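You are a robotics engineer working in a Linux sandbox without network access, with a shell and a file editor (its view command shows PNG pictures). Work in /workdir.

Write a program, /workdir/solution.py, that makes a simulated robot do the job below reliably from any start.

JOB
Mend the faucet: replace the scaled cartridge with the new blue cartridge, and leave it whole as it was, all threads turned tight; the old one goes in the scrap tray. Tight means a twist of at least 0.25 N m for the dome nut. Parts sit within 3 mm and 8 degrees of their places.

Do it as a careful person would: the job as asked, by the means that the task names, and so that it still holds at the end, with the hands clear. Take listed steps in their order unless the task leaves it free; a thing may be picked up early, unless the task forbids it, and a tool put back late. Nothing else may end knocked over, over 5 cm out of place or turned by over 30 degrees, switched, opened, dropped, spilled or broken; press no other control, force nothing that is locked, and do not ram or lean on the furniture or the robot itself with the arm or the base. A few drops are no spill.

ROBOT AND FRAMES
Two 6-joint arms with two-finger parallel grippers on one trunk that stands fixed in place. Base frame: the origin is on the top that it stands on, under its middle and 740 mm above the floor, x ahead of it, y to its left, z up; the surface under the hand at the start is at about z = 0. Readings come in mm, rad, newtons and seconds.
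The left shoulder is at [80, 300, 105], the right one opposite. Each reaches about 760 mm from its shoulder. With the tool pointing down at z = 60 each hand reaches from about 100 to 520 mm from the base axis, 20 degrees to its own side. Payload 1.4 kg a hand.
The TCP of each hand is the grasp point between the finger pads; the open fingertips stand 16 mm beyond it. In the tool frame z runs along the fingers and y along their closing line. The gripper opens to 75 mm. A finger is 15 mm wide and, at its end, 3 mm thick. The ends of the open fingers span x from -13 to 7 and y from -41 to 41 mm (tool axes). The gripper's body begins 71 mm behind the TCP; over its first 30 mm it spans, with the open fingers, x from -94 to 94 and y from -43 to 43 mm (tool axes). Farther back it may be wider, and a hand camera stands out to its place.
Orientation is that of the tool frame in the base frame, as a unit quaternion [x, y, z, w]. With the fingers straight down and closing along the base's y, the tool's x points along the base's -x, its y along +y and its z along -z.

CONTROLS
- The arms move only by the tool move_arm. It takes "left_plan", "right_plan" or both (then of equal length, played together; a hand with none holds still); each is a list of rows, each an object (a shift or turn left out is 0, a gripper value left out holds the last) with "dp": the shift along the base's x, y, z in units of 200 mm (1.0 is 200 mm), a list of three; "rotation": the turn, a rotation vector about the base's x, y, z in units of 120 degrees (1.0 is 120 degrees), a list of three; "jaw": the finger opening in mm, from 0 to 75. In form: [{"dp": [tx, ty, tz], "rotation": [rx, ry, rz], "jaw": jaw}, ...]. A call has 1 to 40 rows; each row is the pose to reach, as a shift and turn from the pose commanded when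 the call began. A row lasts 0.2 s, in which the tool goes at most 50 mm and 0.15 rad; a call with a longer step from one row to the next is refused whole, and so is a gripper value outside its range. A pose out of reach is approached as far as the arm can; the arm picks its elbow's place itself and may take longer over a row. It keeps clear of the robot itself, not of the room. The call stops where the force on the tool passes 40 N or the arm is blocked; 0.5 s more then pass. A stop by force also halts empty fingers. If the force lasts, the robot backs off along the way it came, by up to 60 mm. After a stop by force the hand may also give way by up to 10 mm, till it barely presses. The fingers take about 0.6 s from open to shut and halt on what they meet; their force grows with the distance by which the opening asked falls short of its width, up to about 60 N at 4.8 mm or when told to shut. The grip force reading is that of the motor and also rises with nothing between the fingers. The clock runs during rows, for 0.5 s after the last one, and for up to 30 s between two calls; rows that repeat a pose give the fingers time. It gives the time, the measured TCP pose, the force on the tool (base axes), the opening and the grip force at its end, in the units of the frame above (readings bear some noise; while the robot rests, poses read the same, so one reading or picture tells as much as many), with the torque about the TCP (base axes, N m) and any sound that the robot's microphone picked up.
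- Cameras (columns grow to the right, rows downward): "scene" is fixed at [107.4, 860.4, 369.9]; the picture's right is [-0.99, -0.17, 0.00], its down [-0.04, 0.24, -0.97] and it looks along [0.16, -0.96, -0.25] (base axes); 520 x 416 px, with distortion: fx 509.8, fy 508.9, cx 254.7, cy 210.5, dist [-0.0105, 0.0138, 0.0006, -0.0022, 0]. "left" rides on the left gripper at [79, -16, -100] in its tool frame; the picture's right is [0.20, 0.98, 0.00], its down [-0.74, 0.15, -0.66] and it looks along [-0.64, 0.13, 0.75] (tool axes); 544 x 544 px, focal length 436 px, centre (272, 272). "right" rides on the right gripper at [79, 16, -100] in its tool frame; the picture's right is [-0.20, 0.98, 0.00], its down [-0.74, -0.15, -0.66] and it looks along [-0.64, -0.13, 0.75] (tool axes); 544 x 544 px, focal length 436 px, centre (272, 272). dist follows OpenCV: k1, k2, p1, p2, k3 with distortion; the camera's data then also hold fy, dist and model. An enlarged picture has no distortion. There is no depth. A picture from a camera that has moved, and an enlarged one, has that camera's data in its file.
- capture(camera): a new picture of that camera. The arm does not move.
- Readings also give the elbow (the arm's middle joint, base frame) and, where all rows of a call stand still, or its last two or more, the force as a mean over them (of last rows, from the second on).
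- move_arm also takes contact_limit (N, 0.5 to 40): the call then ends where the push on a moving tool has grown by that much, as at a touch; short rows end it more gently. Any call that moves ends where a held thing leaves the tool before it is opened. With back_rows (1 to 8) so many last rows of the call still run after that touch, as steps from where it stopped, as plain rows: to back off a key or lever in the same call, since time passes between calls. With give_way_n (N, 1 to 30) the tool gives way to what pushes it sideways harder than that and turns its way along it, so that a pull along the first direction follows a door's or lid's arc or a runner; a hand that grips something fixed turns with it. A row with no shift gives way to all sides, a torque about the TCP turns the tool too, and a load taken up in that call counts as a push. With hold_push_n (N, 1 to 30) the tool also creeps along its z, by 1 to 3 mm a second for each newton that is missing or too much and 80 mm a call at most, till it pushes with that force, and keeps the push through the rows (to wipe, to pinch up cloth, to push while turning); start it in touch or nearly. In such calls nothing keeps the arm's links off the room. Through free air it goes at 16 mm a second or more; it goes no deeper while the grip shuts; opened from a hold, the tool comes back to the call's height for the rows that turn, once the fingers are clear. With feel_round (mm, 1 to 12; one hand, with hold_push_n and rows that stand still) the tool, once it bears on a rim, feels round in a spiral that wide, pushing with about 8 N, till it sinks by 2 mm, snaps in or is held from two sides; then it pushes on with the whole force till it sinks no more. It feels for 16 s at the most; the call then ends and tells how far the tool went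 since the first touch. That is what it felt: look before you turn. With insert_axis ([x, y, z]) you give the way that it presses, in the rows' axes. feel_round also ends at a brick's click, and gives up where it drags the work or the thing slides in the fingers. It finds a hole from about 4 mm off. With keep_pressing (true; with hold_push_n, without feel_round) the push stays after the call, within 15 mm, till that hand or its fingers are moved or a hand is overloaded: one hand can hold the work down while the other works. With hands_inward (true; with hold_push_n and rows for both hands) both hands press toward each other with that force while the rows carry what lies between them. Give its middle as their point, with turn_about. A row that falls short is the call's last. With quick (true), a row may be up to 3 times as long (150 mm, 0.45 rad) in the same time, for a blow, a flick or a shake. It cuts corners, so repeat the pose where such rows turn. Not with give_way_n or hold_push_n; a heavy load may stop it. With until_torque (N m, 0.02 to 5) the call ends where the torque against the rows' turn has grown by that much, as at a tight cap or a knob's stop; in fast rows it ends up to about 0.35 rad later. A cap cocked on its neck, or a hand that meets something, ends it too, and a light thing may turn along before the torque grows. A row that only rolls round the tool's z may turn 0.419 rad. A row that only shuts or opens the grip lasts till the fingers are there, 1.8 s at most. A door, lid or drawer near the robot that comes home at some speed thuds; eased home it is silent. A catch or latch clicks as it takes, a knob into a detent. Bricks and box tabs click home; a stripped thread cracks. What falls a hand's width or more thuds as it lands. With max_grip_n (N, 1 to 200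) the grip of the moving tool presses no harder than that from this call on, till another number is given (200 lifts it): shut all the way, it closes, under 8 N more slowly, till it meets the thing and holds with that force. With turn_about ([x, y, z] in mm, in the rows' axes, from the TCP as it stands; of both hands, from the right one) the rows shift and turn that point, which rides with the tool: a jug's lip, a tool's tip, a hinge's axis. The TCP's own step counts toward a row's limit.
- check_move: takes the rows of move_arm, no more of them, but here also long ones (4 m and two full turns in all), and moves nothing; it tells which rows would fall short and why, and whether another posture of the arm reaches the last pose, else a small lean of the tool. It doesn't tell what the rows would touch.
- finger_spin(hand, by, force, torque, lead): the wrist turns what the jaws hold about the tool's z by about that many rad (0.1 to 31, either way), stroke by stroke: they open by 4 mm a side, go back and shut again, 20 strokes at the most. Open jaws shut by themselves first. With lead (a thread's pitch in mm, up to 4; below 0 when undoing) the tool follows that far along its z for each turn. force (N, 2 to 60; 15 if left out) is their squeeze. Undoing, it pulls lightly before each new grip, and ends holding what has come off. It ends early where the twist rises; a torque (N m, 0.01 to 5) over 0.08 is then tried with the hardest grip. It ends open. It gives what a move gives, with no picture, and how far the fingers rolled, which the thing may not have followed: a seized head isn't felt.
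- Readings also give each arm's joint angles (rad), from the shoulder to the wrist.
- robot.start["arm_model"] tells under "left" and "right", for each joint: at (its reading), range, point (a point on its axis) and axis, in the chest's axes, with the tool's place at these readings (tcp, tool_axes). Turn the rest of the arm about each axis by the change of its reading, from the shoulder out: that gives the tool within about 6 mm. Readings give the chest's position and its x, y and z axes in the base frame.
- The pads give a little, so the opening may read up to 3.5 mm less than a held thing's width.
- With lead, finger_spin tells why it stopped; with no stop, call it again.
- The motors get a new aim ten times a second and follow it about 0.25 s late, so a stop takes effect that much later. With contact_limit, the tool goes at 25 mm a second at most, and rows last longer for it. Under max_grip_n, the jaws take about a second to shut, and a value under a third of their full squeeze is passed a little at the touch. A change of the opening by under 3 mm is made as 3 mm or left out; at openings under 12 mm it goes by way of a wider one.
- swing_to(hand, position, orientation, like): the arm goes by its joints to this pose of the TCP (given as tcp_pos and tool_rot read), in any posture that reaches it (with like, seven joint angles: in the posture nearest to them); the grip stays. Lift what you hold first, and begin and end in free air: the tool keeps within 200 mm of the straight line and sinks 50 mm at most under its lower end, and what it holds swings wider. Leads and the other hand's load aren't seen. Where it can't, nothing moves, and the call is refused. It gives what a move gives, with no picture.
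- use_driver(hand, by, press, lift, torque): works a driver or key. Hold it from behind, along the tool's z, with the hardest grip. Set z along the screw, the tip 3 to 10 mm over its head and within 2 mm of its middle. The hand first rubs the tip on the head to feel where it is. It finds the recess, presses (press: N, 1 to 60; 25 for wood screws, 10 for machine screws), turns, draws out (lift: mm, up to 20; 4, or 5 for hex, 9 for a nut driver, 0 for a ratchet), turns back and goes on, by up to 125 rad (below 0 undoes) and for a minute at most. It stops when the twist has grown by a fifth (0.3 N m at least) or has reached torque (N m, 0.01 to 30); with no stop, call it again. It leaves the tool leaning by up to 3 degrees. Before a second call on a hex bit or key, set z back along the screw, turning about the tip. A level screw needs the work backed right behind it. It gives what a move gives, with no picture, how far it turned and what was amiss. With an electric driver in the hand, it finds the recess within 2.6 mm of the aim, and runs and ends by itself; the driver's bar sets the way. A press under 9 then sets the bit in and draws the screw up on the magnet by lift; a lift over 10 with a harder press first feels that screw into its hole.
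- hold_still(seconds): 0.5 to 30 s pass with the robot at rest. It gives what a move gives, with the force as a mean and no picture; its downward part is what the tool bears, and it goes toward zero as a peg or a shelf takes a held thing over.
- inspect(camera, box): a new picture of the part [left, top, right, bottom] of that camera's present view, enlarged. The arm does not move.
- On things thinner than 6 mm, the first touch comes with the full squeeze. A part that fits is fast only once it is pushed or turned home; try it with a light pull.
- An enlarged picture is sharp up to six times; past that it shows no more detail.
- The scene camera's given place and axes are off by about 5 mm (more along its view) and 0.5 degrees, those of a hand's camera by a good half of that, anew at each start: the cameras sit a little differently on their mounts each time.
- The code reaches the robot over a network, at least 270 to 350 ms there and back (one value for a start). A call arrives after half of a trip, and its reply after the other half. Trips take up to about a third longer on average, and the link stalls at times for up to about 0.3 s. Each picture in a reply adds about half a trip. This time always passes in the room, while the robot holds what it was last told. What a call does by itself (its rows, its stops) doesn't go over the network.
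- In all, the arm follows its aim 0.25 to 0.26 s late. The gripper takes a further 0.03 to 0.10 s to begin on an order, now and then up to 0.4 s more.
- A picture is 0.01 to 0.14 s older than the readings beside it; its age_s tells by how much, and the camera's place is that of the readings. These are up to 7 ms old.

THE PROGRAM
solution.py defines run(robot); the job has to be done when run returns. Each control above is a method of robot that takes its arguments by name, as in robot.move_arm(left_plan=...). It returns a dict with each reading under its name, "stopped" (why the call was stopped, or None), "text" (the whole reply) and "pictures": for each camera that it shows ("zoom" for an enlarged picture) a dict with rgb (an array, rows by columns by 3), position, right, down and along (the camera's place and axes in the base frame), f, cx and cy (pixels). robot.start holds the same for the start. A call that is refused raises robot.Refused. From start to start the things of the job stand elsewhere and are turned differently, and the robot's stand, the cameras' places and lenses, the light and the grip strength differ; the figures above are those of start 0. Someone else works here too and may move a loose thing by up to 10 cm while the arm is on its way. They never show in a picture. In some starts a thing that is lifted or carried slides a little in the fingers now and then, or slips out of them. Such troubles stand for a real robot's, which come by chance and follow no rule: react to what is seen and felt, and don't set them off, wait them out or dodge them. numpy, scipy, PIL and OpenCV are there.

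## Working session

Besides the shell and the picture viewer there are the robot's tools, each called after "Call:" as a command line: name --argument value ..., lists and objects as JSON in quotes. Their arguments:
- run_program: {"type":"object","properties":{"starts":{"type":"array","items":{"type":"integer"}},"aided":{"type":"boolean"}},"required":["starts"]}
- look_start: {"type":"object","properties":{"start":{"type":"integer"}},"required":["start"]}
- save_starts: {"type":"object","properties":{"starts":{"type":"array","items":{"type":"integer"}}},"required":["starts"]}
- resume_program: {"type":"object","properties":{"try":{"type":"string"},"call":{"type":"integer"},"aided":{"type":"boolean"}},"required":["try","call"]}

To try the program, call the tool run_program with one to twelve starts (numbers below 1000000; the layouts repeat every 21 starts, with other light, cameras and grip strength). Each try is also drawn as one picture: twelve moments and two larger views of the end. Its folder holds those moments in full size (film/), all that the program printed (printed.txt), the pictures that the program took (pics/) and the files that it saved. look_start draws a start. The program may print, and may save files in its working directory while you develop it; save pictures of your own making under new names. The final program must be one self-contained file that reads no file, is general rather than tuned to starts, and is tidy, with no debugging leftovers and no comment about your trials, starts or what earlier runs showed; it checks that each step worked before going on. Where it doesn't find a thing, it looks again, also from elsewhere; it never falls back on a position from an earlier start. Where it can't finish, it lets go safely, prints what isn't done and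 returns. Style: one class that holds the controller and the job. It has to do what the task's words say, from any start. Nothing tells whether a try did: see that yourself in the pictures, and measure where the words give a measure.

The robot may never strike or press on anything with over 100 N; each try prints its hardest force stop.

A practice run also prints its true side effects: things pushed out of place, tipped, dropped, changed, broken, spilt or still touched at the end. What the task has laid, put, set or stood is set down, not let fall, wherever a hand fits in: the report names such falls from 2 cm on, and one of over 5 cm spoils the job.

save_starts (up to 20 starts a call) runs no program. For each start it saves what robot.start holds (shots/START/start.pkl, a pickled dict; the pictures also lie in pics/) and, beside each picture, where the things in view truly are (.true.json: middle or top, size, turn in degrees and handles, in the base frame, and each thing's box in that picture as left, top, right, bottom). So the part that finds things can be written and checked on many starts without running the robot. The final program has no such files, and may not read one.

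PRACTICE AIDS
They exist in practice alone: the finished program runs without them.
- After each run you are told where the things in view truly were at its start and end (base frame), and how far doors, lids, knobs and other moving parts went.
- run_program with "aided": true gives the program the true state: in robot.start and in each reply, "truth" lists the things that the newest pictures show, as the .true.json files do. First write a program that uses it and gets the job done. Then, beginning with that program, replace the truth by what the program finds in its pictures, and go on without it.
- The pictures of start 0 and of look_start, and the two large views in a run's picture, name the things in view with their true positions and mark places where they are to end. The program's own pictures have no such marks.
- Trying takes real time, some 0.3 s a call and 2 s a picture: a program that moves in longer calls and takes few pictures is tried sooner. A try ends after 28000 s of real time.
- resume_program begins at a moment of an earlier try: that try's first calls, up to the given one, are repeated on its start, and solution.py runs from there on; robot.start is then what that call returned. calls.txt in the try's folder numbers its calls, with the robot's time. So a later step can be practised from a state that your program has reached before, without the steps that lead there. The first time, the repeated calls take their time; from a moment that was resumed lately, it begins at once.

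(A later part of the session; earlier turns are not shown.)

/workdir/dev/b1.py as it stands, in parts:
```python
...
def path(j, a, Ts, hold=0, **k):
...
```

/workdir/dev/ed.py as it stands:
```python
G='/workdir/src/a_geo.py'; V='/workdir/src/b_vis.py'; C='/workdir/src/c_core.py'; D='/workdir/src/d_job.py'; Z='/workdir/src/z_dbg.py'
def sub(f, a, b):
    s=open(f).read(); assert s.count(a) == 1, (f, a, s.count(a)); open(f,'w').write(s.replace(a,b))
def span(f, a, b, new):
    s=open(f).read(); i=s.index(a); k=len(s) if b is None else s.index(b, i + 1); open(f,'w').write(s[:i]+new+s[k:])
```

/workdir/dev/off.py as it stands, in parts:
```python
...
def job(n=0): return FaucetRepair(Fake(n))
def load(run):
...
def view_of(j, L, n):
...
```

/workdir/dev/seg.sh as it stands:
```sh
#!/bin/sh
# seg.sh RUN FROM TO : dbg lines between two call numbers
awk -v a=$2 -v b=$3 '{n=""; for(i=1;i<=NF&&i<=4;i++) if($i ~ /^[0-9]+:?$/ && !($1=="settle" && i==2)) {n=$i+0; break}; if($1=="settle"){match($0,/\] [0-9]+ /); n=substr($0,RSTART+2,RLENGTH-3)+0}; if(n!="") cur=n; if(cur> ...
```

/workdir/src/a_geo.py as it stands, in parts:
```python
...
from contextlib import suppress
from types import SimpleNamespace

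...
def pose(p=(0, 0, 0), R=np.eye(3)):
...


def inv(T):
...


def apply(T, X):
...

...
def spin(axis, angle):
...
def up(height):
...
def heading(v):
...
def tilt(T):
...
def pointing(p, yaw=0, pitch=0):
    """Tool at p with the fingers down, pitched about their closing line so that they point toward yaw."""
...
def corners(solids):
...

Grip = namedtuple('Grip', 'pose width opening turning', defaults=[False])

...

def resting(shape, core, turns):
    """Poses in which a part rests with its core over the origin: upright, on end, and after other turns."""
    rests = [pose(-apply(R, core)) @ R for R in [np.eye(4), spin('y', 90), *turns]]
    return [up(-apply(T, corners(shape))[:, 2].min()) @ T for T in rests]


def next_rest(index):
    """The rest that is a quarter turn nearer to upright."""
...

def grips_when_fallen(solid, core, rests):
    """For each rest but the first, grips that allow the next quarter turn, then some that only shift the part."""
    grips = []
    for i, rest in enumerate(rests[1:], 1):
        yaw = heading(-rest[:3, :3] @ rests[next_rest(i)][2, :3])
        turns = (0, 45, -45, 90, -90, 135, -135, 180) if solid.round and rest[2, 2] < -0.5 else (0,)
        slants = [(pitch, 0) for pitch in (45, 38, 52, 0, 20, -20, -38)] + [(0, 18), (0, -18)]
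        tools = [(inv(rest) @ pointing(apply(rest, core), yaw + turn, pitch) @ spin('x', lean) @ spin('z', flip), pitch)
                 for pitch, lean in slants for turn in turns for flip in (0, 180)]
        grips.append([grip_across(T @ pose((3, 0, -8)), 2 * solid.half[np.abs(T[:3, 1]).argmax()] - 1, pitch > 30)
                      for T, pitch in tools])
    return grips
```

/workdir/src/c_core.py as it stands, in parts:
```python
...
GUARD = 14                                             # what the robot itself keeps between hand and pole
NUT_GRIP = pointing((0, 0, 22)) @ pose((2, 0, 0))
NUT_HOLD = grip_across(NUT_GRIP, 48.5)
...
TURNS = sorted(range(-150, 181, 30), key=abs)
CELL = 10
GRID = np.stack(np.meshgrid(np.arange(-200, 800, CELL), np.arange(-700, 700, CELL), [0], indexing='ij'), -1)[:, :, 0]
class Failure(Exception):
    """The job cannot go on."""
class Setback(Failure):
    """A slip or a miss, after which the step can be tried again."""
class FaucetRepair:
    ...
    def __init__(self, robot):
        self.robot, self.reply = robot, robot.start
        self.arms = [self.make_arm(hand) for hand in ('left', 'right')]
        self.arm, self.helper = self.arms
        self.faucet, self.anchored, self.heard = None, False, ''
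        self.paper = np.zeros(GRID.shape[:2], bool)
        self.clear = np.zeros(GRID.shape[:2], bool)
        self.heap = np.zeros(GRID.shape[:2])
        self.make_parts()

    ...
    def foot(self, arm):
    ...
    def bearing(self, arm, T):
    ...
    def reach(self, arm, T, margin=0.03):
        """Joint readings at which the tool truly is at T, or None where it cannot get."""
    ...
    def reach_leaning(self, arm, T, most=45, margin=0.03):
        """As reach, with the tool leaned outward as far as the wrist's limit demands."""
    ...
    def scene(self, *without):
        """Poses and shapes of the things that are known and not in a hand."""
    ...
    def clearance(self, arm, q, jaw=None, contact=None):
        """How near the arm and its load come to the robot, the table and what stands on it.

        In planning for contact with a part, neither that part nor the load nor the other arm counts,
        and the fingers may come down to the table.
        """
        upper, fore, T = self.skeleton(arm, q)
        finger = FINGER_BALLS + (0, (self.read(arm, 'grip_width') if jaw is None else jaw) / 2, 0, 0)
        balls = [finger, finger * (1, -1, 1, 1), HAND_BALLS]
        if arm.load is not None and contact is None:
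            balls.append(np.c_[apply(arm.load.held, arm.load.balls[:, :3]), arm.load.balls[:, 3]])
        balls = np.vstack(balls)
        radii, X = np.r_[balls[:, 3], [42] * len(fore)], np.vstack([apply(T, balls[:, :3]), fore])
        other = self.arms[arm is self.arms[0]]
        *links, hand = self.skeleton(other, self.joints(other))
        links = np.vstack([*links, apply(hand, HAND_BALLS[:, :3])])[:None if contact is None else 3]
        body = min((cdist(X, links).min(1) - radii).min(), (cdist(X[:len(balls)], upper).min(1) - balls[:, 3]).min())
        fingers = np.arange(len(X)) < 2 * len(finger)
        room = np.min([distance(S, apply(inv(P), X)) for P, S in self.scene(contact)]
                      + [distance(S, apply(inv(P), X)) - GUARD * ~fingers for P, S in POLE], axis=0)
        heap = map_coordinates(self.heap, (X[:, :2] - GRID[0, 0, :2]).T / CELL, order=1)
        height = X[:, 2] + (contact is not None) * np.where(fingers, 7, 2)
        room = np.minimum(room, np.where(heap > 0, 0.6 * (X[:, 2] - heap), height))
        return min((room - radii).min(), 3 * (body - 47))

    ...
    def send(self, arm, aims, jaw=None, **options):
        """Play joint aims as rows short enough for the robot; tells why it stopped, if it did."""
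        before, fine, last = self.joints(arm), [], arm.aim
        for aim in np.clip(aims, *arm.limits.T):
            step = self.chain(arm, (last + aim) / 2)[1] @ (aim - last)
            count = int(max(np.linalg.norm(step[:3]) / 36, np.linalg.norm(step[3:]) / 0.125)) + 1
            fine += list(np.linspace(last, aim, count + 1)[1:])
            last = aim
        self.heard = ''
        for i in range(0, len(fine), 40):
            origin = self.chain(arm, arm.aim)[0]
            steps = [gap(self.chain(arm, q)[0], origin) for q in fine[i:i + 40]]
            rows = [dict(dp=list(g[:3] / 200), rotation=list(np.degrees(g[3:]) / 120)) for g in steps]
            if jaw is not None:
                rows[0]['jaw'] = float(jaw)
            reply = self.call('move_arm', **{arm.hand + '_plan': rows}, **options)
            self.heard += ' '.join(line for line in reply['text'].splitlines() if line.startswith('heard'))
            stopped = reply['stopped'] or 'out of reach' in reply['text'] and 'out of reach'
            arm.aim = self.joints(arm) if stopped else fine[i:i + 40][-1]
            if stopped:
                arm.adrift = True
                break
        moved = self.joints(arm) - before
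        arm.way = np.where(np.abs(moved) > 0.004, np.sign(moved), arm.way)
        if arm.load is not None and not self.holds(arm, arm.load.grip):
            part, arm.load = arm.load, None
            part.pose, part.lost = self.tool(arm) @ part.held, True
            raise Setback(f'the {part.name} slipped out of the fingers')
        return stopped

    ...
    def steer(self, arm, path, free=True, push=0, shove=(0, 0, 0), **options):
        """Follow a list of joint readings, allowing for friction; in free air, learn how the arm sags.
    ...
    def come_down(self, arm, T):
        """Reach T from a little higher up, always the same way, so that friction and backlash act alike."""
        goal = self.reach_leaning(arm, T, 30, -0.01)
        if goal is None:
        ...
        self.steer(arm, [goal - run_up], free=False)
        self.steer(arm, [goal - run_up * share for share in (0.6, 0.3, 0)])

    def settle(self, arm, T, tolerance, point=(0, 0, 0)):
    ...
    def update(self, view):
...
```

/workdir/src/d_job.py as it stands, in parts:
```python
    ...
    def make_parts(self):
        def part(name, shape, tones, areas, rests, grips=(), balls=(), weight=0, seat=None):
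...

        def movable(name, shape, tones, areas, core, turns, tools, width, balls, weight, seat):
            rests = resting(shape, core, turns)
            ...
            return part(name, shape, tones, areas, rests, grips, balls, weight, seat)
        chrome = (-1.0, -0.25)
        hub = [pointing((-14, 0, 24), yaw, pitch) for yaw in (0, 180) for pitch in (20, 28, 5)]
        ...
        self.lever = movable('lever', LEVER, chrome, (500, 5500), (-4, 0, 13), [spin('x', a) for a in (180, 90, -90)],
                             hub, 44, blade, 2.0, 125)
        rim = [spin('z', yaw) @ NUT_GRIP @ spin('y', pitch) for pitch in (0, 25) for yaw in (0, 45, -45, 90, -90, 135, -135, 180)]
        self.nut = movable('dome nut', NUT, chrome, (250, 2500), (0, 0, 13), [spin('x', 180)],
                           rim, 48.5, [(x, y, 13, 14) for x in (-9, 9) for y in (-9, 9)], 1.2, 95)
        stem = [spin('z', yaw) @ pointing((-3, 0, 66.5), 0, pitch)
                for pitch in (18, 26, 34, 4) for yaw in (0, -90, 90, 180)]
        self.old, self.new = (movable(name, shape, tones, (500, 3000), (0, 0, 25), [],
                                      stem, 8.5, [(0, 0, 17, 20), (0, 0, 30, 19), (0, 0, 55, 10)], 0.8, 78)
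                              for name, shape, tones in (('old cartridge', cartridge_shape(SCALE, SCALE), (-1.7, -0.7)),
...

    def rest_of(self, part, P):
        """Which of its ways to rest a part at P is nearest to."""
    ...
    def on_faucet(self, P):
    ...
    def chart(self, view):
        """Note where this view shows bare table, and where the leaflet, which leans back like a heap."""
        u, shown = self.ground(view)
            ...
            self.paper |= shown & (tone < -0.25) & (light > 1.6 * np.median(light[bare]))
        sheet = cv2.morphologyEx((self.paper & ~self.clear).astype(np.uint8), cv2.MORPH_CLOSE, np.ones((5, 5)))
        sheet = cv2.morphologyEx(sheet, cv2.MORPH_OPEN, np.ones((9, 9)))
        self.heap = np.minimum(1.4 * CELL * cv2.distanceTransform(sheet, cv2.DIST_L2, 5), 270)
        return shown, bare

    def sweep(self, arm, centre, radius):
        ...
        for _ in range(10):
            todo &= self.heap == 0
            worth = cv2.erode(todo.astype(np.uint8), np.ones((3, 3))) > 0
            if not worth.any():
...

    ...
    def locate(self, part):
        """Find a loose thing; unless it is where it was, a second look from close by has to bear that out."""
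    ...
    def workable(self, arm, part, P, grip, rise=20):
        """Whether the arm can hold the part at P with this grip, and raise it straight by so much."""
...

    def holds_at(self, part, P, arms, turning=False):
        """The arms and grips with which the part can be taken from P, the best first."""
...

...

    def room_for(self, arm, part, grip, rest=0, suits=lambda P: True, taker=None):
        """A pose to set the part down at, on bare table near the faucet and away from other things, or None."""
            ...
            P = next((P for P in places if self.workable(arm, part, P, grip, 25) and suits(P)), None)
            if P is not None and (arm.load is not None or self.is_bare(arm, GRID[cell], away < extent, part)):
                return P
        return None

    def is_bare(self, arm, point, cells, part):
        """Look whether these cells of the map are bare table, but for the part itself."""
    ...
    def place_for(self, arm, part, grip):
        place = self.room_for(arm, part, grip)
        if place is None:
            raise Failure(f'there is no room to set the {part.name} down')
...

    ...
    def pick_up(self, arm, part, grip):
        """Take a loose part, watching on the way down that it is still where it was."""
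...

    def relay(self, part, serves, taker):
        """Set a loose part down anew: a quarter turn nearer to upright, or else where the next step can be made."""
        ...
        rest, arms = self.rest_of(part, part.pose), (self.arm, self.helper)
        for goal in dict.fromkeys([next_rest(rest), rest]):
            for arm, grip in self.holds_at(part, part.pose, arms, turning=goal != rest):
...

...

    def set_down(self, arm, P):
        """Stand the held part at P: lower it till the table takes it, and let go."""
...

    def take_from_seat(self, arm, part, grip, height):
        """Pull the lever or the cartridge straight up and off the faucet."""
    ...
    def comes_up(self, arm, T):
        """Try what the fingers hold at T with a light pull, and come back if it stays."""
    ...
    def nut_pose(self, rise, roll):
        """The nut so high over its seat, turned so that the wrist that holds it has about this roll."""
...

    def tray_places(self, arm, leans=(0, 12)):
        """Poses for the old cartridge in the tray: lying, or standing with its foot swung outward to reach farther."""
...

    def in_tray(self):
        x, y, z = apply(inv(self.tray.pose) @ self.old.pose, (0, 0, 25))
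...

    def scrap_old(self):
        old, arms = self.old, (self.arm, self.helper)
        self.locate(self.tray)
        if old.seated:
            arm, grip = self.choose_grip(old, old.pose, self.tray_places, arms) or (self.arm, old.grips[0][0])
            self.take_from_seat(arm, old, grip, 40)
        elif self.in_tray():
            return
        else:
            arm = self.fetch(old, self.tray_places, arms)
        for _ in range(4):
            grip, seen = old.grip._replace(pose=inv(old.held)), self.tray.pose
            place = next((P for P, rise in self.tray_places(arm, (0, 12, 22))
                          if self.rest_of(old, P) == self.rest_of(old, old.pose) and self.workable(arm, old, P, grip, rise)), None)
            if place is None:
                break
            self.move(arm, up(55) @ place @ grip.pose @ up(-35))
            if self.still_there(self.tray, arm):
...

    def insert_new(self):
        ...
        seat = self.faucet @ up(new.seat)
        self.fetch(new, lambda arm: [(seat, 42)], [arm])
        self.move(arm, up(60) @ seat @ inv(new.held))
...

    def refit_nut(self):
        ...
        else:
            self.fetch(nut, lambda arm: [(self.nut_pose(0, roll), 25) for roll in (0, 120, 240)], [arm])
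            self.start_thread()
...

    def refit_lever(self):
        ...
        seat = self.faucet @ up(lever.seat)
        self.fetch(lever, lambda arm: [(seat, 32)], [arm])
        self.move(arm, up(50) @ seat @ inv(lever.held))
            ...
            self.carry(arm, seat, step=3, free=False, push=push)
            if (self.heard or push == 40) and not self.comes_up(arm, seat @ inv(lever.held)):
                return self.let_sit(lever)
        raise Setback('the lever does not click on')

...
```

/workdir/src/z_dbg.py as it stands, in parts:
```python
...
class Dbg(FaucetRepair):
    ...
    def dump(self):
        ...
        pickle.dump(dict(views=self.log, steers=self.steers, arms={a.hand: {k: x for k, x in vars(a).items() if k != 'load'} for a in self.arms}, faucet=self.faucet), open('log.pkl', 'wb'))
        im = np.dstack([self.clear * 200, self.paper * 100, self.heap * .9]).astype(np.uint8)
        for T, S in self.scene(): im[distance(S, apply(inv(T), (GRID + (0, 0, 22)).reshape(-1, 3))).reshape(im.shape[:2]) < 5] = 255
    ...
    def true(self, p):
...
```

```bash
cd /workdir && dev/seg.sh 037_start7 92 97 170; echo; dev/seg.sh 037_start7 173 225 170 | grep -v "^ go\|sight"; echo; dev/seg.sh 037_start7 302 330 200
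```

```text
 go 92 l load [-119.2 -67.3 -2.1] yaw -74 tilt 0.3 F [-0.4 -1. 6.3] tz 0.00 w 49.0 g 51.7 | true [-119. -66. 0.] yaw -103 tilt 1 
> scrap_old 96 t=261.8

 home 173 new cartridge True 105 0.86 [ 0. 0.2 -2.1 -0. 0.2 -0.2] err [0.5 0. 0. ] yaw 0 tilt 0/0
> refit_nut 173 t=432.8
 spot 175 dome nut True [(202, 0.99, 0, 0.01, 895), (202, 0.99, 0, 0.01, 928)] (([145.6, -19.1, 0. ]), 0, 'err [-3.7 -1.1 0. ] yaw 28 tilt 0/0')
> relay 175 t=437.3 dome nut
> pick_up 177 t=442.9 dome nut
 there 179 dome nut True 178 1.00 m0.01 err [-3. 0.9 0. ] yaw 30 tilt 0/0
 there 181 dome nut True 149 0.90 m0.01 err [-2.4 -0.3 0. ] yaw 29 tilt 0/0
 settle 1 [-0.6 -0.8 1.9] 184 l tool [-123. -64.5 23.9] yaw 105 tilt 179.4 F [ 1. -0.7 1.1] tz 0.01 w 69.9 g 0.0
 gauge 186 dome nut True [] [0. 0. 0. 0. 0. 0.] err [-3.5 -0.6 -0. ] yaw 28 tilt 0/0
> set_down 187 t=459.9
 gauge 189 dome nut True [] [0. 0. 0. 0. 0. 0.] err [-2.3 -0.1 1. ] yaw 29 tilt 0/1
 spot 197 dome nut True [(202, 0.99, 0, 0.01, 924), (202, 0.99, 0, 0.01, 948)] (([141.3, -20.5, 0. ]), 0, 'err [-2. -1.5 -0. ] yaw 59 tilt 0/0')
> relay 197 t=481.3 dome nut
> pick_up 199 t=485.9 dome nut
 there 202 dome nut True 177 0.99 m0.01 err [-2.7 -0.7 -0. ] yaw 60 tilt 0/0
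 there 204 dome nut True 144 0.87 m0.01 err [-3.3 -1.1 0.3] yaw 60 tilt 0/0
 settle 2 [0.2 0.2 0.2] 209 l tool [-129.2 -65.1 22.5] yaw 105 tilt 179.5 F [0.3 0. 1.2] tz -0.02 w 69.9 g 0.0
 gauge 211 dome nut True [] [0. 0. 0. 0. 0. 0.] err [-2.5 -0.1 0.3] yaw 60 tilt 0/1
> set_down 212 t=512.6
 gauge 214 dome nut True [] [0. 0. 0. 0. 0. 0.] err [-0.8 1.7 -1.5] yaw 60 tilt 1/1
 spot 223 dome nut True [(190, 0.96, 0, 0.02, 954), (190, 0.96, 0, 0.01, 954)] (([330. , 170.3, 0. ]), 0, 'err [-0.2 1.3 0. ] yaw 60 tilt 0/0')
> pick_up 223 t=534.7 dome nut
 there 225 dome nut True 170 0.97 m0.01 err [-1.3 1.5 0. ] yaw 60 tilt 0/0

 gauge 302 lever True [(99, 0.61), (45, 0.27), (67, 0.37)] [ 0.6 -0. -0.8 -0. 0.1 0.1] err [1.2 1.5 0.4] yaw -0 tilt 1/1
 sight 302 l True 73 0.66 [ 0.7 0.6 0.1 -0.2 -0.1 -0.1]
> enter 302 t=745.7
 gauge 306 lever True [(103, 0.61), (52, 0.3), (101, 0.59)] [-0. 0.2 0.1 -0. 0. -0. ] err [1.5 1. 0.8] yaw -0 tilt 0/1
 sight 306 l True 82 0.71 [-0.1 0.2 0.9 -0.1 0. -0.1]
 settle 1 [-0.7 -0.1 0.1] 310 l load [ -0.7 -0.1 147.6] yaw -0 tilt 0.3 F [ 2. -2.1 -1.2] tz 0.00 w 43.8 g 52.2 | true [ -2. -2. 146.5] yaw 0 tilt 1
 go 311 l load [ 0.4 -0.2 136.7] yaw -0 tilt 0.7 F [ 1.3 -1.2 -0.6] tz -0.03 w 43.8 g 51.7 | true [ -1. -1. 135.5] yaw 0 tilt 0 
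 go 312 l load [ 0.2 0.9 126.7] yaw -0 tilt 0.5 F [-1. -0.7 9.4] tz 0.01 w 43.8 g 51.6 | true [ 0. 0. 125.5] yaw 0 tilt 1 {'push': 8} 
 go 313 l load [ 0.7 0.6 126. ] yaw -0 tilt 0.5 F [-0.9 0.4 15.7] tz 0.03 w 43.8 g 52.4 | true [ 0. 0. 125.5] yaw 0 tilt 1 {'push': 18} 
 ! 314 ['heard: snap'] [(43.8, 52.2), (0.0, 40.5)]
 go 314 l load [ 0.1 0.9 124.4] yaw -0 tilt 0.6 F [-1.2 1.5 18.8] tz -0.08 w 43.8 g 52.2 | true [ 0. 0. 124.5] yaw 0 tilt 1 {'push': 25} 
 ! 315 ['heard: pop'] [(43.8, 52.1), (0.0, 40.3)]
 go 315 l load [ 1.2 -0.3 132.9] yaw -0 tilt 0.2 F [-0.2 1.5 -4.1] tz 0.03 w 43.8 g 52.1 | true [ 0. -1. 131.5] yaw 0 tilt 0 
 ! 316 ['heard: snap'] [(43.8, 52.2), (0.0, 39.9)]
 go 316 l load [ -0.4 2.1 119. ] yaw -0 tilt 1.0 F [-0.3 -1.1 26.1] tz 0.11 w 43.8 g 52.2 | true [ 0. 0. 124.5] yaw 0 tilt 0 {'push': 32} 
 ! 317 ['heard: pop'] [(43.8, 51.6), (0.0, 40.0)]
 go 317 l load [ 1.2 -0.2 132.9] yaw -0 tilt 0.1 F [-1.1 0.9 -3.1] tz -0.02 w 43.8 g 51.6 | true [ 0. -1. 132.5] yaw 0 tilt 0 
 ! 318 ['heard: snap'] [(43.8, 51.9), (0.0, 39.9)]
 go 318 l load [ -0.5 2.7 117.7] yaw -0 tilt 1.4 F [-1.3 -1.3 34.2] tz 0.01 w 43.8 g 51.9 | true [ 0. 0. 124.5] yaw 0 tilt 0 {'push': 40} 
 ! 319 ['heard: pop'] [(43.8, 52.3), (0.0, 40.3)]
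 go 319 l load [ 0.8 -0.5 136.4] yaw -0 tilt 0.4 F [-0.9 1. -3.8] tz 0.00 w 43.8 g 52.3 | true [ 0. -1. 136.5] yaw 0 tilt 0 
X refit_lever 319: Setback('the lever does not click on')
> recover 319 t=778.0
> set_down 320 t=780.0
 gauge 322 lever True [(147, 0.91)] [-0.3 -0.2 -0.7 0.1 0.1 0.1] err [1. 3.1 1.2] yaw -0 tilt 1/1
 go 324 l load [107. 220.1 3.2] yaw -6 tilt 0.7 F [-1.1 0.3 6.7] tz 0.08 w 43.8 g 52.4 | true [102.8 216.6 0.5] yaw -6 tilt 0 
> refit_lever 328 t=795.5
 spot 330 lever True [(212, 0.89, 0, 0.02, 3399), (212, 0.89, 0, 0.02, 3399)] (([373.6, 267.3, 0.5]), 0, 'err [1.1 3.9 0. ] yaw 0 tilt 0/0')
> pick_up 330 t=800.3 lever
```

```bash
cd /workdir && dev/seg.sh 037_start6 95 108 170; echo ...; dev/seg.sh 037_start6 192 265 190 | grep -v "sight"
```

```text
 go 95 l tool [ -5. -3.3 119.7] yaw -148 tilt 178.8 F [-0.3 -2.9 0.9] tz -0.05 w 47.6 g 55.8 | true [ 0. 0. 100.] yaw 18 tilt 1 {'until_torque': 0.6} 
 go 96 l tool [ -6.2 -2.4 127.9] yaw -148 tilt 178.5 F [-1.3 2.6 -1.7] tz -0.01 w 47.6 g 56.8 | true [ 0. 1. 108.] yaw 18 tilt 1 
> set_down 99 t=275.1
 gauge 101 dome nut True [] [0. 0. 0. 0. 0. 0.] err [-4.6 1.8 -1.8] yaw 13 tilt 1/2
 go 103 l load [ 57.6 116.8 -2. ] yaw -38 tilt 0.1 F [0.6 0.5 3.6] tz -0.04 w 47.6 g 56.9 | true [ 62. 115. 1.] yaw -51 tilt 2 
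 go 104 l load [ 57.3 116.6 -2.2] yaw -38 tilt 0.1 F [-0.2 -1.5 7.5] tz 0.02 w 47.6 g 55.9 | true [ 62. 115. 1.] yaw -51 tilt 2 
> scrap_old 108 t=293.1
...
 home 192 new cartridge True 95 0.89 [-0.3 0.2 -0.6 0.2 0. -0.9] err [-0.5 0. 0. ] yaw 0 tilt 0/0
> refit_nut 192 t=479.1
 spot 194 dome nut True [(122, 0.65, 0, 0.02, 798), (120, 0.64, 0, 0.03, 762)] (([285.2, 121.1, 0. ]), 0, 'err [1.8 2.1 0. ] yaw 13 tilt 0/0')
> relay 194 t=484.1 dome nut
> pick_up 196 t=488.4 dome nut
 there 198 dome nut True 170 0.93 m0.01 err [-2.3 1.4 0.4] yaw 9 tilt 0/0
 there 200 dome nut True 136 0.81 m0.01 err [-2.1 1.4 0.3] yaw 10 tilt 0/0
 settle 0 [ 0.1 -0.2 0.5] 201 l tool [ 57.6 118.8 22.8] yaw 140 tilt 179.5 F [-0.1 0.5 1.5] tz -0.02 w 70.0 g 0.1
 gauge 203 dome nut True [] [0. 0. 0. 0. 0. 0.] err [-4.1 0.5 0.3] yaw 12 tilt 0/0
> set_down 204 t=504.3
 gauge 206 dome nut True [] [0. 0. 0. 0. 0. 0.] err [-3.9 0.3 1. ] yaw 12 tilt 0/0
 ! 208 ['the left forearm leant on something, up to 9 N'] [(47.9, 56.8), (0.0, 43.7)]
 go 208 l load [179.3 319.1 10.9] yaw -27 tilt 3.1 F [-3.7 -0.8 4.8] tz -0.10 w 47.9 g 56.8 | true [185. 318. 11.] yaw -39 tilt 3 
 ! 209 ['the left forearm leant on something, up to 8 N'] [(47.9, 56.5), (0.0, 43.5)]
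 ! 210 ['the left forearm leant on something, up to 11 N'] [(69.6, 0.0), (0.0, 44.4)]
 spot 214 dome nut True [(166, 0.8, 0, 0.02, 863), (166, 0.8, 0, 0.02, 824)] (([405.7, 322.5, 0.1]), 0, 'err [-2.3 0.7 0.1] yaw 40 tilt 0/0')
> relay 214 t=524.6 dome nut
> pick_up 216 t=528.1 dome nut
 there 218 dome nut True 156 0.85 m0.01 err [-2.7 1.3 0.1] yaw 41 tilt 0/0
 there 220 dome nut True 97 0.58 m0.02 err [-2.9 1.1 0. ] yaw 46 tilt 0/0
 ! 221 ['the left forearm leant on something, up to 12 N'] [(70.0, 0.0), (0.0, 43.3)]
 ! 222 ['the left forearm leant on something, up to 13 N'] [(70.0, 0.1), (0.0, 44.2)]
 ! 223 ['the left forearm leant on something, up to 13 N'] [(70.0, 0.2), (0.0, 43.5)]
 ! 224 ['the left forearm leant on something, up to 15 N'] [(70.0, 0.0), (0.0, 43.5)]
 ! 225 ['the left forearm leant on something, up to 15 N'] [(70.0, 0.3), (0.0, 44.1)]
 ! 226 ['the left forearm leant on something, up to 16 N'] [(70.0, 0.3), (0.0, 43.7)]
 ! 227 ['the left forearm leant on something, up to 15 N'] [(70.0, 0.4), (0.0, 44.0)]
 ! 228 ['the left forearm leant on something, up to 15 N'] [(70.0, 0.2), (0.0, 43.9)]
 ! 229 ['the left forearm leant on something, up to 13 N'] [(70.0, 0.2), (0.0, 43.8)]
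 ! 230 ['the left forearm leant on something, up to 15 N'] [(70.0, 0.1), (0.0, 43.8)]
 ! 231 ['the left forearm leant on something, up to 14 N'] [(70.0, 0.7), (0.0, 43.4)]
 ! 232 ['the left forearm leant on something, up to 15 N'] [(70.0, 0.3), (0.0, 43.3)]
 ! 233 ['the left forearm leant on something, up to 14 N'] [(70.0, 0.2), (0.0, 43.4)]
 ! 234 ['the left forearm leant on something, up to 14 N'] [(70.0, 0.2), (0.0, 43.8)]
 ! 235 ['the left forearm leant on something, up to 13 N'] [(70.0, 0.4), (0.0, 44.3)]
X pick_up 235: Setback('the hand does not get to its place')
> recover 235 t=559.7 SAG [-0.6 3. 2. -1.6 0.6 2. ]
 ! 236 ['the left forearm leant on something, up to 13 N'] [(70.0, 0.1), (0.0, 43.5)]
 ! 237 ['the left forearm leant on something, up to 14 N'] [(70.0, 0.1), (0.0, 43.4)]
> refit_nut 237 t=563.3 SAG [-0.6 3. 1.7 -1.3 0.6 2. ]
 spot 239 dome nut True [(161, 0.83, 0, 0.02, 987), (161, 0.83, 0, 0.02, 958)] (([406. , 322.6, 0. ]), 0, 'err [-2.1 0.8 0. ] yaw 40 tilt 0/0')
> relay 239 t=568.5 dome nut SAG [-0.4 2.7 1.3 -0.9 0.6 1.6]
> pick_up 241 t=571.3 dome nut SAG [-0.2 2.3 1. -0.6 0.5 1.3]
 there 243 dome nut True 145 0.82 m0.01 err [-3. -0.2 0. ] yaw 40 tilt 0/0
 there 245 dome nut True 100 0.61 m0.02 err [-3.2 -0.2 0. ] yaw 43 tilt 0/0
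 ! 246 ['the left forearm leant on something, up to 24 N'] [(68.9, 0.1), (0.0, 43.5)]
 ! 247 ['the left forearm leant on something, up to 18 N'] [(69.3, 0.1), (0.0, 43.5)]
 ! 248 ['the left forearm leant on something, up to 15 N'] [(69.3, 0.1), (0.0, 43.8)]
 ! 249 ['the left forearm leant on something, up to 14 N'] [(69.6, 0.1), (0.0, 43.4)]
 ! 250 ['the left forearm leant on something, up to 13 N'] [(68.9, 0.1), (0.0, 44.1)]
 ! 251 ['the left forearm leant on something, up to 15 N'] [(69.6, 0.0), (0.0, 43.6)]
 ! 252 ['the left forearm leant on something, up to 14 N'] [(69.3, 0.1), (0.0, 44.0)]
 ! 253 ['the left forearm leant on something, up to 17 N'] [(69.3, 0.0), (0.0, 43.9)]
 ! 254 ['the left forearm leant on something, up to 17 N'] [(69.3, 0.1), (0.0, 43.5)]
 ! 255 ['the left forearm leant on something, up to 17 N'] [(69.6, 0.2), (0.0, 43.8)]
 ! 256 ['the left forearm leant on something, up to 13 N'] [(68.9, 0.1), (0.0, 43.8)]
 ! 257 ['the left forearm leant on something, up to 18 N'] [(69.6, 0.0), (0.0, 43.9)]
 ! 258 ['the left forearm leant on something, up to 15 N'] [(68.9, 0.0), (0.0, 44.1)]
 ! 259 ['the left forearm leant on something, up to 19 N'] [(69.6, 0.1), (0.0, 43.9)]
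 ! 260 ['the left forearm leant on something, up to 16 N'] [(68.9, 0.0), (0.0, 43.6)]
X pick_up 260: Setback('the hand does not get to its place')
> recover 260 t=601.4 SAG [0.5 4.4 2.4 0.1 0.6 1.3]
 ! 261 ['the left forearm leant on something, up to 16 N'] [(68.9, 0.1), (0.0, 44.0)]
 ! 262 ['the left forearm leant on something, up to 18 N'] [(70.0, 0.2), (0.0, 44.2)]
> refit_nut 262 t=605.0 SAG [0.5 4. 2.1 0.1 0.6 1.3]
 spot 264 dome nut True [(152, 0.79, 0, 0.02, 1031), (146, 0.78, 0, 0.02, 1076)] (([407. , 320.9, 0. ]), 0, 'err [-2.1 0.2 0. ] yaw 39 tilt 0/0')
> relay 264 t=609.0 dome nut SAG [0.4 3.7 1.7 0.4 0.6 0.9]
```

```bash
cd /workdir && python - <<'EOF'
import json,glob
for f in glob.glob('shots/6/pics/*scene.true.json'):
    d=json.load(open(f)); d=d if isinstance(d,list) else d.get('things',d)
    for t in d: print({k:v for k,v in t.items() if k in('name','centre','size','yaw','tilt')})
EOF
cat > dev/snap.py <<'EOF'
from off import *
import zlib
def snap(run, n, name):
    d = glob.glob(f'/workdir/runs/{run}*')[0]; S = pickle.load(open(d + '/snaps.pkl', 'rb'))
    j = job(); fresh = {p.name: p for p in j.parts}
    vars(j).update(pickle.loads(zlib.decompress(S[n, name])))
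    for p in j.parts:
        for k, v in vars(fresh[p.name]).items():
            if k not in ('pose', 'held', 'seated', 'undone', 'lost', 'grip'): setattr(p, k, v)
        p.grip = p.grip and Grip(*p.grip)
    j.reply = dict(j.robot.start)
    for a in j.arms: j.reply[a.hand + '_joint angles'] = np.insert(a.aim, 2, 0)
    return j
EOF
cat > /tmp/s.py <<'EOF'
import sys; sys.path.insert(0,'/workdir/dev')
from snap import *
for run,n in (('037_start6',194),('037_start7',175),('037_start2',220)):
    j=snap(run,n,'relay'); a=j.arm; p=j.nut; print(run,p.pose[:3,3],tilt(p.pose),heading(p.pose[:3,0]),j.bearing(a,p.pose))
    for g in p.grips[0][:16:3]:
        o=[]
        for P,r in [(p.pose,20)]+[(j.nut_pose(0,roll),25) for roll in (0,120,240)]:
            q=j.reach(a,P@g.pose,0.06); o.append(None if q is None else (round(j.clearance(a,q,g.opening,contact=p)), j.reach(a,up(r)@P@g.pose,0.04) is not None, j.reach_leaning(a,P@g.pose@up(-70)) is not None))
        print(o)
EOF
python /tmp/s.py
```

```text
{'name': 'blue cartridge', 'centre': [138.0, 148.0, 33.0], 'size': [35.0, 38.0, 66.0], 'yaw': -92.0, 'tilt': 0}
{'name': 'dome nut', 'centre': [215.0, 0.0, 108.0], 'size': [50.0, 50.0, 26.0], 'yaw': -90.0, 'tilt': 0}
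{'name': 'lever handle', 'centre': [182.0, 0.0, 138.0], 'size': [44.0, 110.0, 27.0], 'yaw': -90.0, 'tilt': 0}
{'name': 'scrap', 'size': [124.0, 94.0], 'yaw': -53.0}
{'name': 'scrap tray', 'centre': [243.0, -319.0, 15.0], 'size': [130.0, 100.0, 30.0], 'yaw': -53.0, 'tilt': 0}
{'name': 'leaflet', 'centre': [523.0, -50.0, 133.0], 'size': [420.0, 193.0, 265.0], 'yaw': -81.0, 'tilt': 0}
{'name': 'tool box lid', 'centre': [599.0, 490.0, 167.0]}
{'name': 'tool box', 'centre': [600.0, 490.0, 62.0], 'size': [400.0, 208.0, 123.0], 'yaw': -90.0, 'tilt': 0}
{'name': 'pen pot', 'centre': [610.0, -550.0, 49.0], 'size': [80.0, 80.0, 98.0], 'yaw': -90.0, 'tilt': 0}
037_start6 [285.2 121.1   0. ] 0.050501875379985524 -37.29555107473188 -37.29552981795905
[(10, True, True), None, None, None]
[(13, True, True), (10, False, True), None, None]
[None, None, None, (9, False, True)]
[(-1, True, True), None, None, None]
[(-27, True, True), (10, False, True), None, None]
[None, None, None, None]
037_start7 [145.6 -19.1   0. ] 0.14165380096163488 -74.85100584902553 -74.85083348649368
[(13, True, True), (9, False, True), None, None]
[(-16, True, True), (9, True, True), None, (11, False, True)]
[None, None, (10, False, True), (9, True, True)]
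[(-1, False, True), None, None, None]
[(-38, True, True), (10, False, True), None, None]
[None, None, None, None]
037_start2 [ 90.  -25.3   0. ] 0.2273130110880467 84.70377940874401 84.70333565409828
[(-35, True, True), (9, False, True), None, (11, True, True)]
[(-36, True, True), (9, True, True), None, (11, False, True)]
[None, None, (9, False, True), (10, True, True)]
[(-61, True, True), None, None, None]
[(-28, True, True), (10, True, True), None, None]
[None, None, None, None]
```

View /workdir/runs/037_start6/film.png

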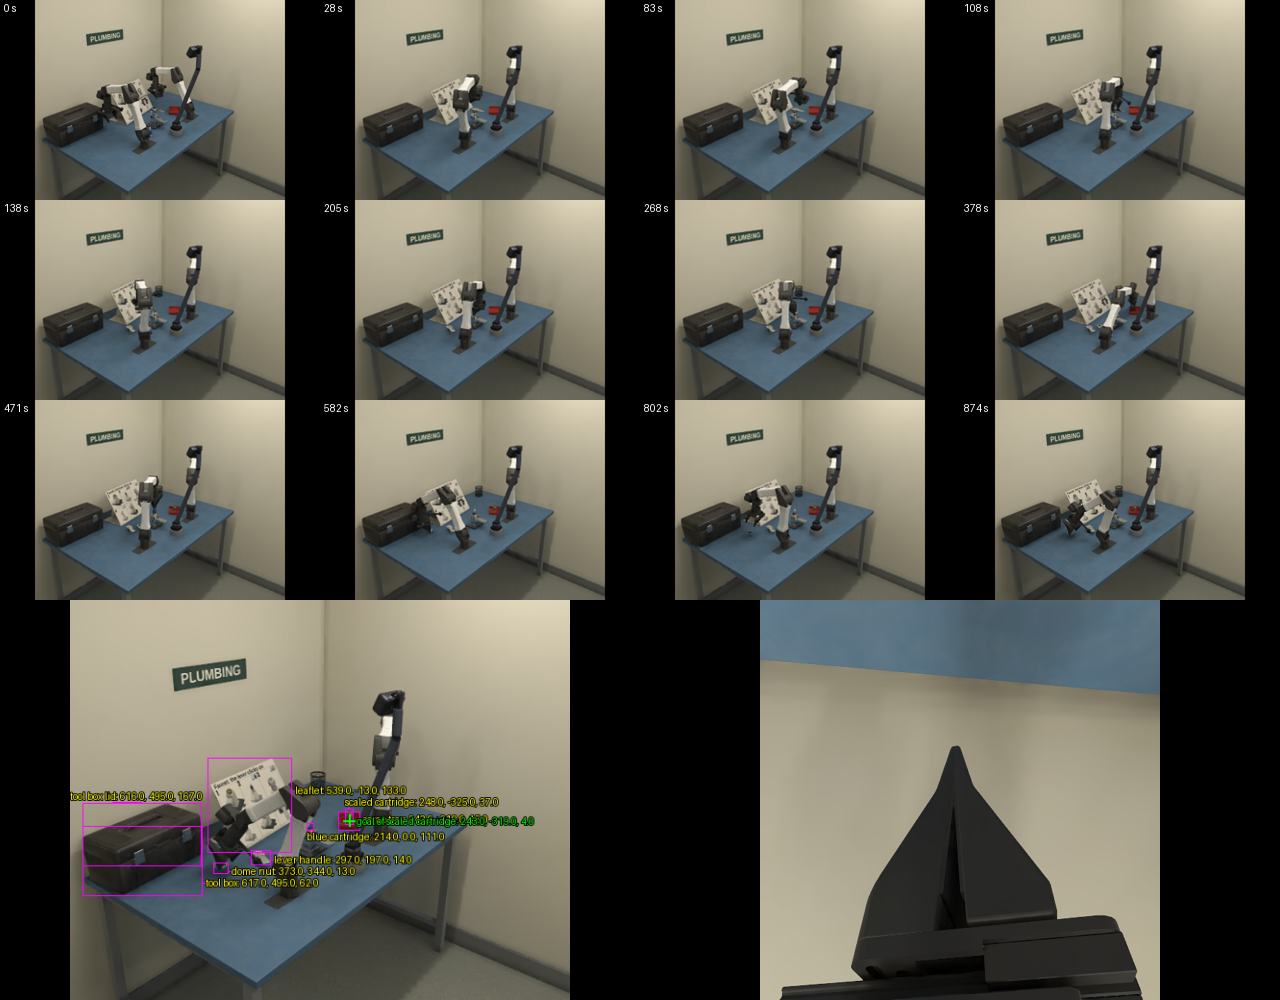

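```bash
cd /workdir && cat > /tmp/e.py <<'EOF'
import sys; sys.path.insert(0,'/workdir/dev')
from ed import *
span(G, "Grip = namedtuple", "def resting", '''Grip = namedtuple('Grip', 'pose width opening use')      # a grip's use is 'fit', 'turn' or 'shift'


def grip_across(T, width, use='fit', play=22):
    return Grip(T, width, min(width + play if width > 18 else 18 + play, 70), use)


''')
span(G, "def grips_when_fallen", None, '''def spare_grips(solid, core, rest, next_up):
    """Grips on a resting part: those that allow a quarter turn that brings next_up on top, then all others."""
    turning = heading(-rest[:3, :3] @ next_up)
    on_axis = solid.round and abs(rest[2, 2]) > 0.5
    turns = (0, 45, -45, 90, -90, 135, -135, 180) if on_axis else (0, 180, 90, -90)
    slants = [(45, 0), (38, 0), (52, 0), (0, 0), (22, 0), (0, 18), (0, -18), (35, 18), (35, -18)]
    grips = []
    for play, (pitch, lean), turn, flip in product((22, 12), slants, turns, (0, 180)):
        T = inv(rest) @ pointing(apply(rest, core), turning + turn, pitch) @ spin('x', lean) @ spin('z', flip)
        closing = 0 if on_axis else np.abs(T[:3, 1]).argmax()
        if on_axis or turn % 180 == 0 or solid.clamp[closing]:
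            use = 'turn' if pitch > 35 and (on_axis or turn == 0) else 'shift'
            grips.append(grip_across(T @ pose((3, 0, -8)), 2 * solid.half[closing] - 1, use, play))
    return grips
''')
EOF
sed -n '/^def resting/,$p' src/a_geo.py | head -30; cat > /tmp/s.py <<'EOF'
import sys; sys.path.insert(0,'/workdir/dev')
from off import *
j=job()
for p in j.parts[:3]:
    for i,r in enumerate(p.rests):
        g=p.grips[i][0]; print(p.name,i,'up',r[2,:3],'origin',r[:3,3],'closing',g.pose[:3,1],g.width,len(p.grips[i]))
EOF
python /tmp/s.py
```

```text
def resting(shape, core, turns):
    """Poses in which a part rests with its core over the origin: upright, on end, and after other turns."""
    rests = [pose(-apply(R, core)) @ R for R in [np.eye(4), spin('y', 90), *turns]]
    return [up(-apply(T, corners(shape))[:, 2].min()) @ T for T in rests]


def next_rest(index):
    """The rest that is a quarter turn nearer to upright."""
    return int(index > 1)


def grips_when_fallen(solid, core, rests):
    """For each rest but the first, grips that allow the next quarter turn, then some that only shift the part."""
    grips = []
    for i, rest in enumerate(rests[1:], 1):
        yaw = heading(-rest[:3, :3] @ rests[next_rest(i)][2, :3])
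        turns = (0, 45, -45, 90, -90, 135, -135, 180) if solid.round and rest[2, 2] < -0.5 else (0,)
        slants = [(pitch, 0) for pitch in (45, 38, 52, 0, 20, -20, -38)] + [(0, 18), (0, -18)]
        tools = [(inv(rest) @ pointing(apply(rest, core), yaw + turn, pitch) @ spin('x', lean) @ spin('z', flip), pitch)
                 for pitch, lean in slants for turn in turns for flip in (0, 180)]
        grips.append([grip_across(T @ pose((3, 0, -8)), 2 * solid.half[np.abs(T[:3, 1]).argmax()] - 1, pitch > 30)
                      for T, pitch in tools])
    return grips
lever 0 up [0. 0. 1.] origin [4. 0. 0.] closing [0. 1. 0.] 44 10
lever 1 up [-1.  0.  0.] origin [-13.    0.   22.6] closing [-0. -1. -0.] 44.2 18
lever 2 up [ 0.  0. -1.] origin [ 4.   0.  26.5] closing [ 0. -1. -0.] 44.2 18
lever 3 up [0. 1. 0.] origin [ 4.  13.  22.6] closing [ 0.  0. -1.] 25.1 18
lever 4 up [ 0. -1.  0.] origin [  4.  -13.   22.6] closing [0. 0. 1.] 25.1 18
dome nut 0 up [0. 0. 1.] origin [0. 0. 0.] closing [0. 1. 0.] 48.5 16
dome nut 1 up [-1.  0.  0.] origin [-13.    0.   24.5] closing [-0. -1. -0.] 48.0 18
dome nut 2 up [ 0.  0. -1.] origin [ 0.  0. 26.] closing [ 0. -1. -0.] 48.0 144
old cartridge 0 up [0. 0. 1.] origin [0. 0. 0.] closing [0. 1. 0.] 8.5 16
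old cartridge 1 up [-1.  0.  0.] origin [-25.    0.   17.5] closing [-0. -1. -0.] 34.0 18
```

```bash
cd /workdir && cat > /tmp/e.py <<'EOF'
import sys; sys.path.insert(0,'/workdir/dev')
from ed import *
sub(G, "from types import", "from itertools import islice, product\nfrom types import")
span(G, "Grip = namedtuple", "def resting", '''Grip = namedtuple('Grip', 'pose width opening use')      # its use is to 'fit', to 'turn' or only to 'shift' a part


def grip_across(T, width, use='fit', play=22):
    return Grip(T, width, min(max(width, 18) + play, 70), use)


''')
span(G, "def grips_when_fallen", None, '''def spare_grips(shape, core, widths, rest, next_rest):
    """Grips on a resting part, the handiest first; widths tells across which of its axes it may be held."""
    yaw = heading(-rest[:3, :3] @ next_rest[2, :3])
    on_axis = widths[0] and abs(rest[2, 2]) > 0.5
    slants = [(45, 0), (38, 0), (52, 0), (0, 0), (22, 0), (0, 18), (0, -18), (30, 22), (30, -22)]
    turns = (0, 180, 90, -90) + ((45, -45, 135, -135) if on_axis else ())
    for play, (pitch, lean), turn, flip in product((22, 12), slants, turns, (0, 180)):
        T = pointing(apply(rest, core), yaw + turn, pitch) @ spin('x', lean) @ spin('z', flip) @ pose((3, 0, -8))
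        T = inv(rest) @ T
        width = widths[np.abs(T[:3, 1]).argmax()]
        if width and apply(inv(T), corners(shape))[:, 2].min() > -66:
            yield grip_across(T, width, 'turn' if pitch > 35 and (on_axis or turn == 0) else 'shift', play)
''')
span(D, "        def movable(", "        chrome =", '''        def movable(name, shape, tones, areas, core, turns, widths, fitting, balls, weight, seat):
            rests = resting(shape, core, turns)
            grips = [list(spare_grips(shape, core, widths, rest, rests[nearer_upright(i)])) for i, rest in enumerate(rests)]
            return part(name, shape, tones, areas, rests, [fitting + grips[0]] + grips[1:], balls, weight, seat)
''')
sub(G, "def next_rest(index):", "def nearer_upright(index):")
sub(D, "dict.fromkeys([next_rest(rest), rest])", "dict.fromkeys([nearer_upright(rest), rest])")
sub(D, "                             hub, 44, blade, 2.0, 125)", "                             (0, 44, 25.5), [grip_across(T, 44) for T in hub], blade, 2.0, 125)")
span(D, "        rim = [", "        self.nut = ", "        rim = [NUT_HOLD._replace(pose=spin('z', yaw) @ NUT_GRIP) for yaw in TURNS]\n")
sub(D, "                           rim, 48.5, [", "                           (48.5, 48.5, 25.5), rim, [")
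sub(D, "stem = [spin('z', yaw) @ pointing((-3, 0, 66.5), 0, pitch)", "stem = [grip_across(spin('z', yaw) @ pointing((-3, 0, 66.5), 0, pitch), 8.5)")
sub(D, "stem, 8.5, [", "(34.5, 34.5, 0), stem, [")
span(D, "    def holds_at(", "    def room_for(", '''    def holds_at(self, part, P, arms, use=None):
        """The arms and grips with which the part can be taken from P, the best first."""
        return ((arm, grip) for arm in arms for grip in part.grips[self.rest_of(part, P)]
                if use in (None, grip.use) and not any(grip is failed for failed in part.failed)
                and self.workable(arm, part, P, grip, 42 if self.on_faucet(P) else 20))

    def fitting_hold(self, part, P, arms, serves):
        """An arm and a grip that take the upright part from P and serve at its goal too, or None."""
        return next((hold for hold in self.holds_at(part, P, arms, 'fit') if serves(*hold)), None)

''')
span(D, "    def relay(", "    def set_down(", '''    def relay(self, part, handy, taker):
        """Set a loose part down anew: a quarter turn nearer to upright, or else where the next step can be made."""
        def suits(P):
            return any(self.holds_at(part, P, [taker], 'turn')) if self.rest_of(part, P) else handy(P)
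        rest, arms = self.rest_of(part, part.pose), (self.arm, self.helper)
        for goal, arm in product(dict.fromkeys([nearer_upright(rest), rest]), arms):
            for _, grip in islice(self.holds_at(part, part.pose, [arm], None if goal == rest else 'turn'), 5):
                place = self.room_for(arm, part, grip, goal, suits, taker)
                if place is not None and self.workable(arm, part, part.pose, grip):
                    self.pick_up(arm, part, grip)
                    return self.set_down(arm, place)
        raise Failure(f'the {part.name} lies where no hand can take it')

    def fetch(self, part, serves, arms):
        """Pick a part up with a grip that serves at its goal, first turning or shifting it if need be."""
        for _ in range(7):
            self.locate(part)
            hold = self.fitting_hold(part, part.pose, arms, serves)
            if hold is not None:
                self.pick_up(hold[0], part, hold[1])
                return hold[0]
            self.relay(part, lambda P: self.fitting_hold(part, P, arms, serves), arms[0])
        raise Failure(f'the {part.name} cannot be brought into a handy position')

''')
sub(D, """            if P is not None and (arm.load is not None or self.is_bare(arm, GRID[cell], away < extent, part)):
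                return P
""", """            if P is not None and (arm.load is not None or self.is_bare(arm, GRID[cell], away < extent, part)):
                if self.workable(arm, part, P, grip, 25):
                    return P
""")
sub(D, "self.fetch(new, lambda arm: [(seat, 42)], [arm])", "self.fetch(new, lambda _, grip: self.workable(arm, new, seat, grip, 42), [arm])")
sub(D, "self.fetch(nut, lambda arm: [(self.nut_pose(0, roll), 25) for roll in (0, 120, 240)], [arm])", "self.fetch(nut, lambda _, grip: True, [arm])")
sub(D, "self.fetch(lever, lambda arm: [(seat, 32)], [arm])", "self.fetch(lever, lambda _, grip: self.workable(arm, lever, seat, grip, 32), [arm])")
sub(D, """            if (self.heard or push == 40) and not self.comes_up(arm, seat @ inv(lever.held)):
""", """            if 'snap' in self.heard:
""")
span(D, "    def tray_places(", "    def in_tray(", '''    def tray_place(self, arm, grip, rest=0, leans=(0, 12)):
        """A pose for the old cartridge in the tray, or None; a standing one's foot swings outward to reach farther."""
        middle = pose(self.tray.pose[:3, 3] * (1, 1, 0) + (0, 0, 4)) @ spin('z', self.bearing(arm, self.tray.pose))
        places = (middle @ pose((-lean / 2, 0, 0.3 * lean)) @ spin('y', -lean) @ spin('z', yaw) @ self.old.rests[rest]
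                  for lean in (leans[:1] if rest else leans) for yaw in TURNS)
        return next((P for P in places if self.workable(arm, self.old, P, grip, 35)), None)

''')
span(D, "    def scrap_old(", "            if place is None:", '''    def scrap_old(self):
        old, arms = self.old, (self.arm, self.helper)

        def serves(arm, grip):
            return self.tray_place(arm, grip, self.rest_of(old, old.pose)) is not None
        self.locate(self.tray)
        if old.seated:
            arm, grip = self.fitting_hold(old, old.pose, arms, serves) or (self.arm, old.grips[0][0])
            self.take_from_seat(arm, old, grip, 40)
        elif self.in_tray():
            return
        else:
            arm = self.fetch(old, serves, arms)
        for _ in range(4):
            grip, seen = old.grip._replace(pose=inv(old.held)), self.tray.pose
            place = self.tray_place(arm, grip, self.rest_of(old, old.pose), (0, 12, 22))
''')
# --- blocks
sub(C, "        self.heap = np.zeros(GRID.shape[:2])\n", "        self.other = np.zeros(GRID.shape[:2], bool)\n        self.heap = np.zeros(GRID.shape[:2])\n        self.to_block = np.full(GRID.shape[:2], 1000.0)\n")
sub(C, """        heap = map_coordinates(self.heap, (X[:, :2] - GRID[0, 0, :2]).T / CELL, order=1)
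""", """        cells = (X[:, :2] - GRID[0, 0, :2]).T / CELL
        heap, to_block = (map_coordinates(m, cells, order=1, mode='nearest') for m in (self.heap, self.to_block))
        room = np.minimum(room, np.hypot(to_block, np.maximum(X[:, 2] - BLOCK, 0)))
""")
sub(C, "NUT_GRIP = pointing", "BLOCK = 180                                            # height allowed for bulky things such as a tool box\nNUT_GRIP = pointing")
sub(D, '''"""Note where this view shows bare table, and where the leaflet, which leans back like a heap."""''', '''"""Note where this view shows bare table, the leaflet, which leans back like a heap, and bulky things."""''')
sub(D, """        sheet = cv2.morphologyEx((self.paper""", """            self.other |= shown & ~bare & (tone > -1.2)
        sheet = cv2.morphologyEx((self.paper""")
sub(D, """        return shown, bare
""", """        robot = np.min([np.linalg.norm(GRID - self.foot(arm), axis=2) for arm in self.arms], axis=0) < 330
        block = self.other & ~(self.clear | self.paper | robot | (sheet > 0))
        block = cv2.morphologyEx(block.astype(np.uint8), cv2.MORPH_OPEN, np.ones((6, 6)))
        self.to_block = CELL * np.minimum(cv2.distanceTransform(1 - block, cv2.DIST_L2, 5) - 1, 100)
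        return shown, bare
""")
sub(D, "            todo &= self.heap == 0\n", "            todo &= (self.heap == 0) & (self.to_block > 0)\n")
sub(Z, "im = np.dstack([self.clear * 200, self.paper * 100, self.heap * .9])", "im = np.dstack([self.clear * 200, self.paper * 100 + (self.to_block < 0) * 150, self.heap * .9])")
# --- leaning
sub(C, """            if stopped:
                arm.adrift = True
                break
""", """            if stopped:
                arm.adrift = True
                break
        stopped = stopped or 'leant on' in reply['text'] and 'it leans on something'
""")
sub(C, """        self.steer(arm, [goal - run_up * share for share in (0.6, 0.3, 0)])
""", """        stopped = self.steer(arm, [goal - run_up * share for share in (0.6, 0.3, 0)])
        if stopped:
            raise Setback(f'the arm is held up: {stopped}')
""")
EOF
python /tmp/e.py && cat > /tmp/s.py <<'EOF'
import sys; sys.path.insert(0,'/workdir/dev')
from off import *
j=job()
for p in j.parts[:3]: print(p.name, [(len(g), sum(x.use=='turn' for x in g)) for g in p.grips])
ims=[]
for run in ('037_start6','037_start2','037_start4','037_start0','037_start7'):
    j,L=load(run)
    for r in L['views']:
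        if r['tag'] in ('survey','room_for','locate') and r['faucet'] is not None and r['n']>14 and r['parts']['scrap tray'][0] is not None:
            j.chart(view_of(j,L,r['n']))
    im=np.dstack([j.clear*200, j.paper*100+(j.to_block<0)*150, j.heap*.9]).astype(np.uint8)
    ims.append(cv2.resize(im[::-1,::-1],None,fx=3,fy=3,interpolation=0))
cv2.imwrite('/tmp/m.png',np.vstack([np.hstack(ims[:3]),np.hstack(ims[2:])]))
EOF
python /tmp/s.py
```

```text
lever [(78, 8), (52, 8), (72, 12), (68, 8), (68, 8)]
dome nut [(300, 96), (144, 12), (288, 96)]
old cartridge [(304, 96), (72, 12)]
```

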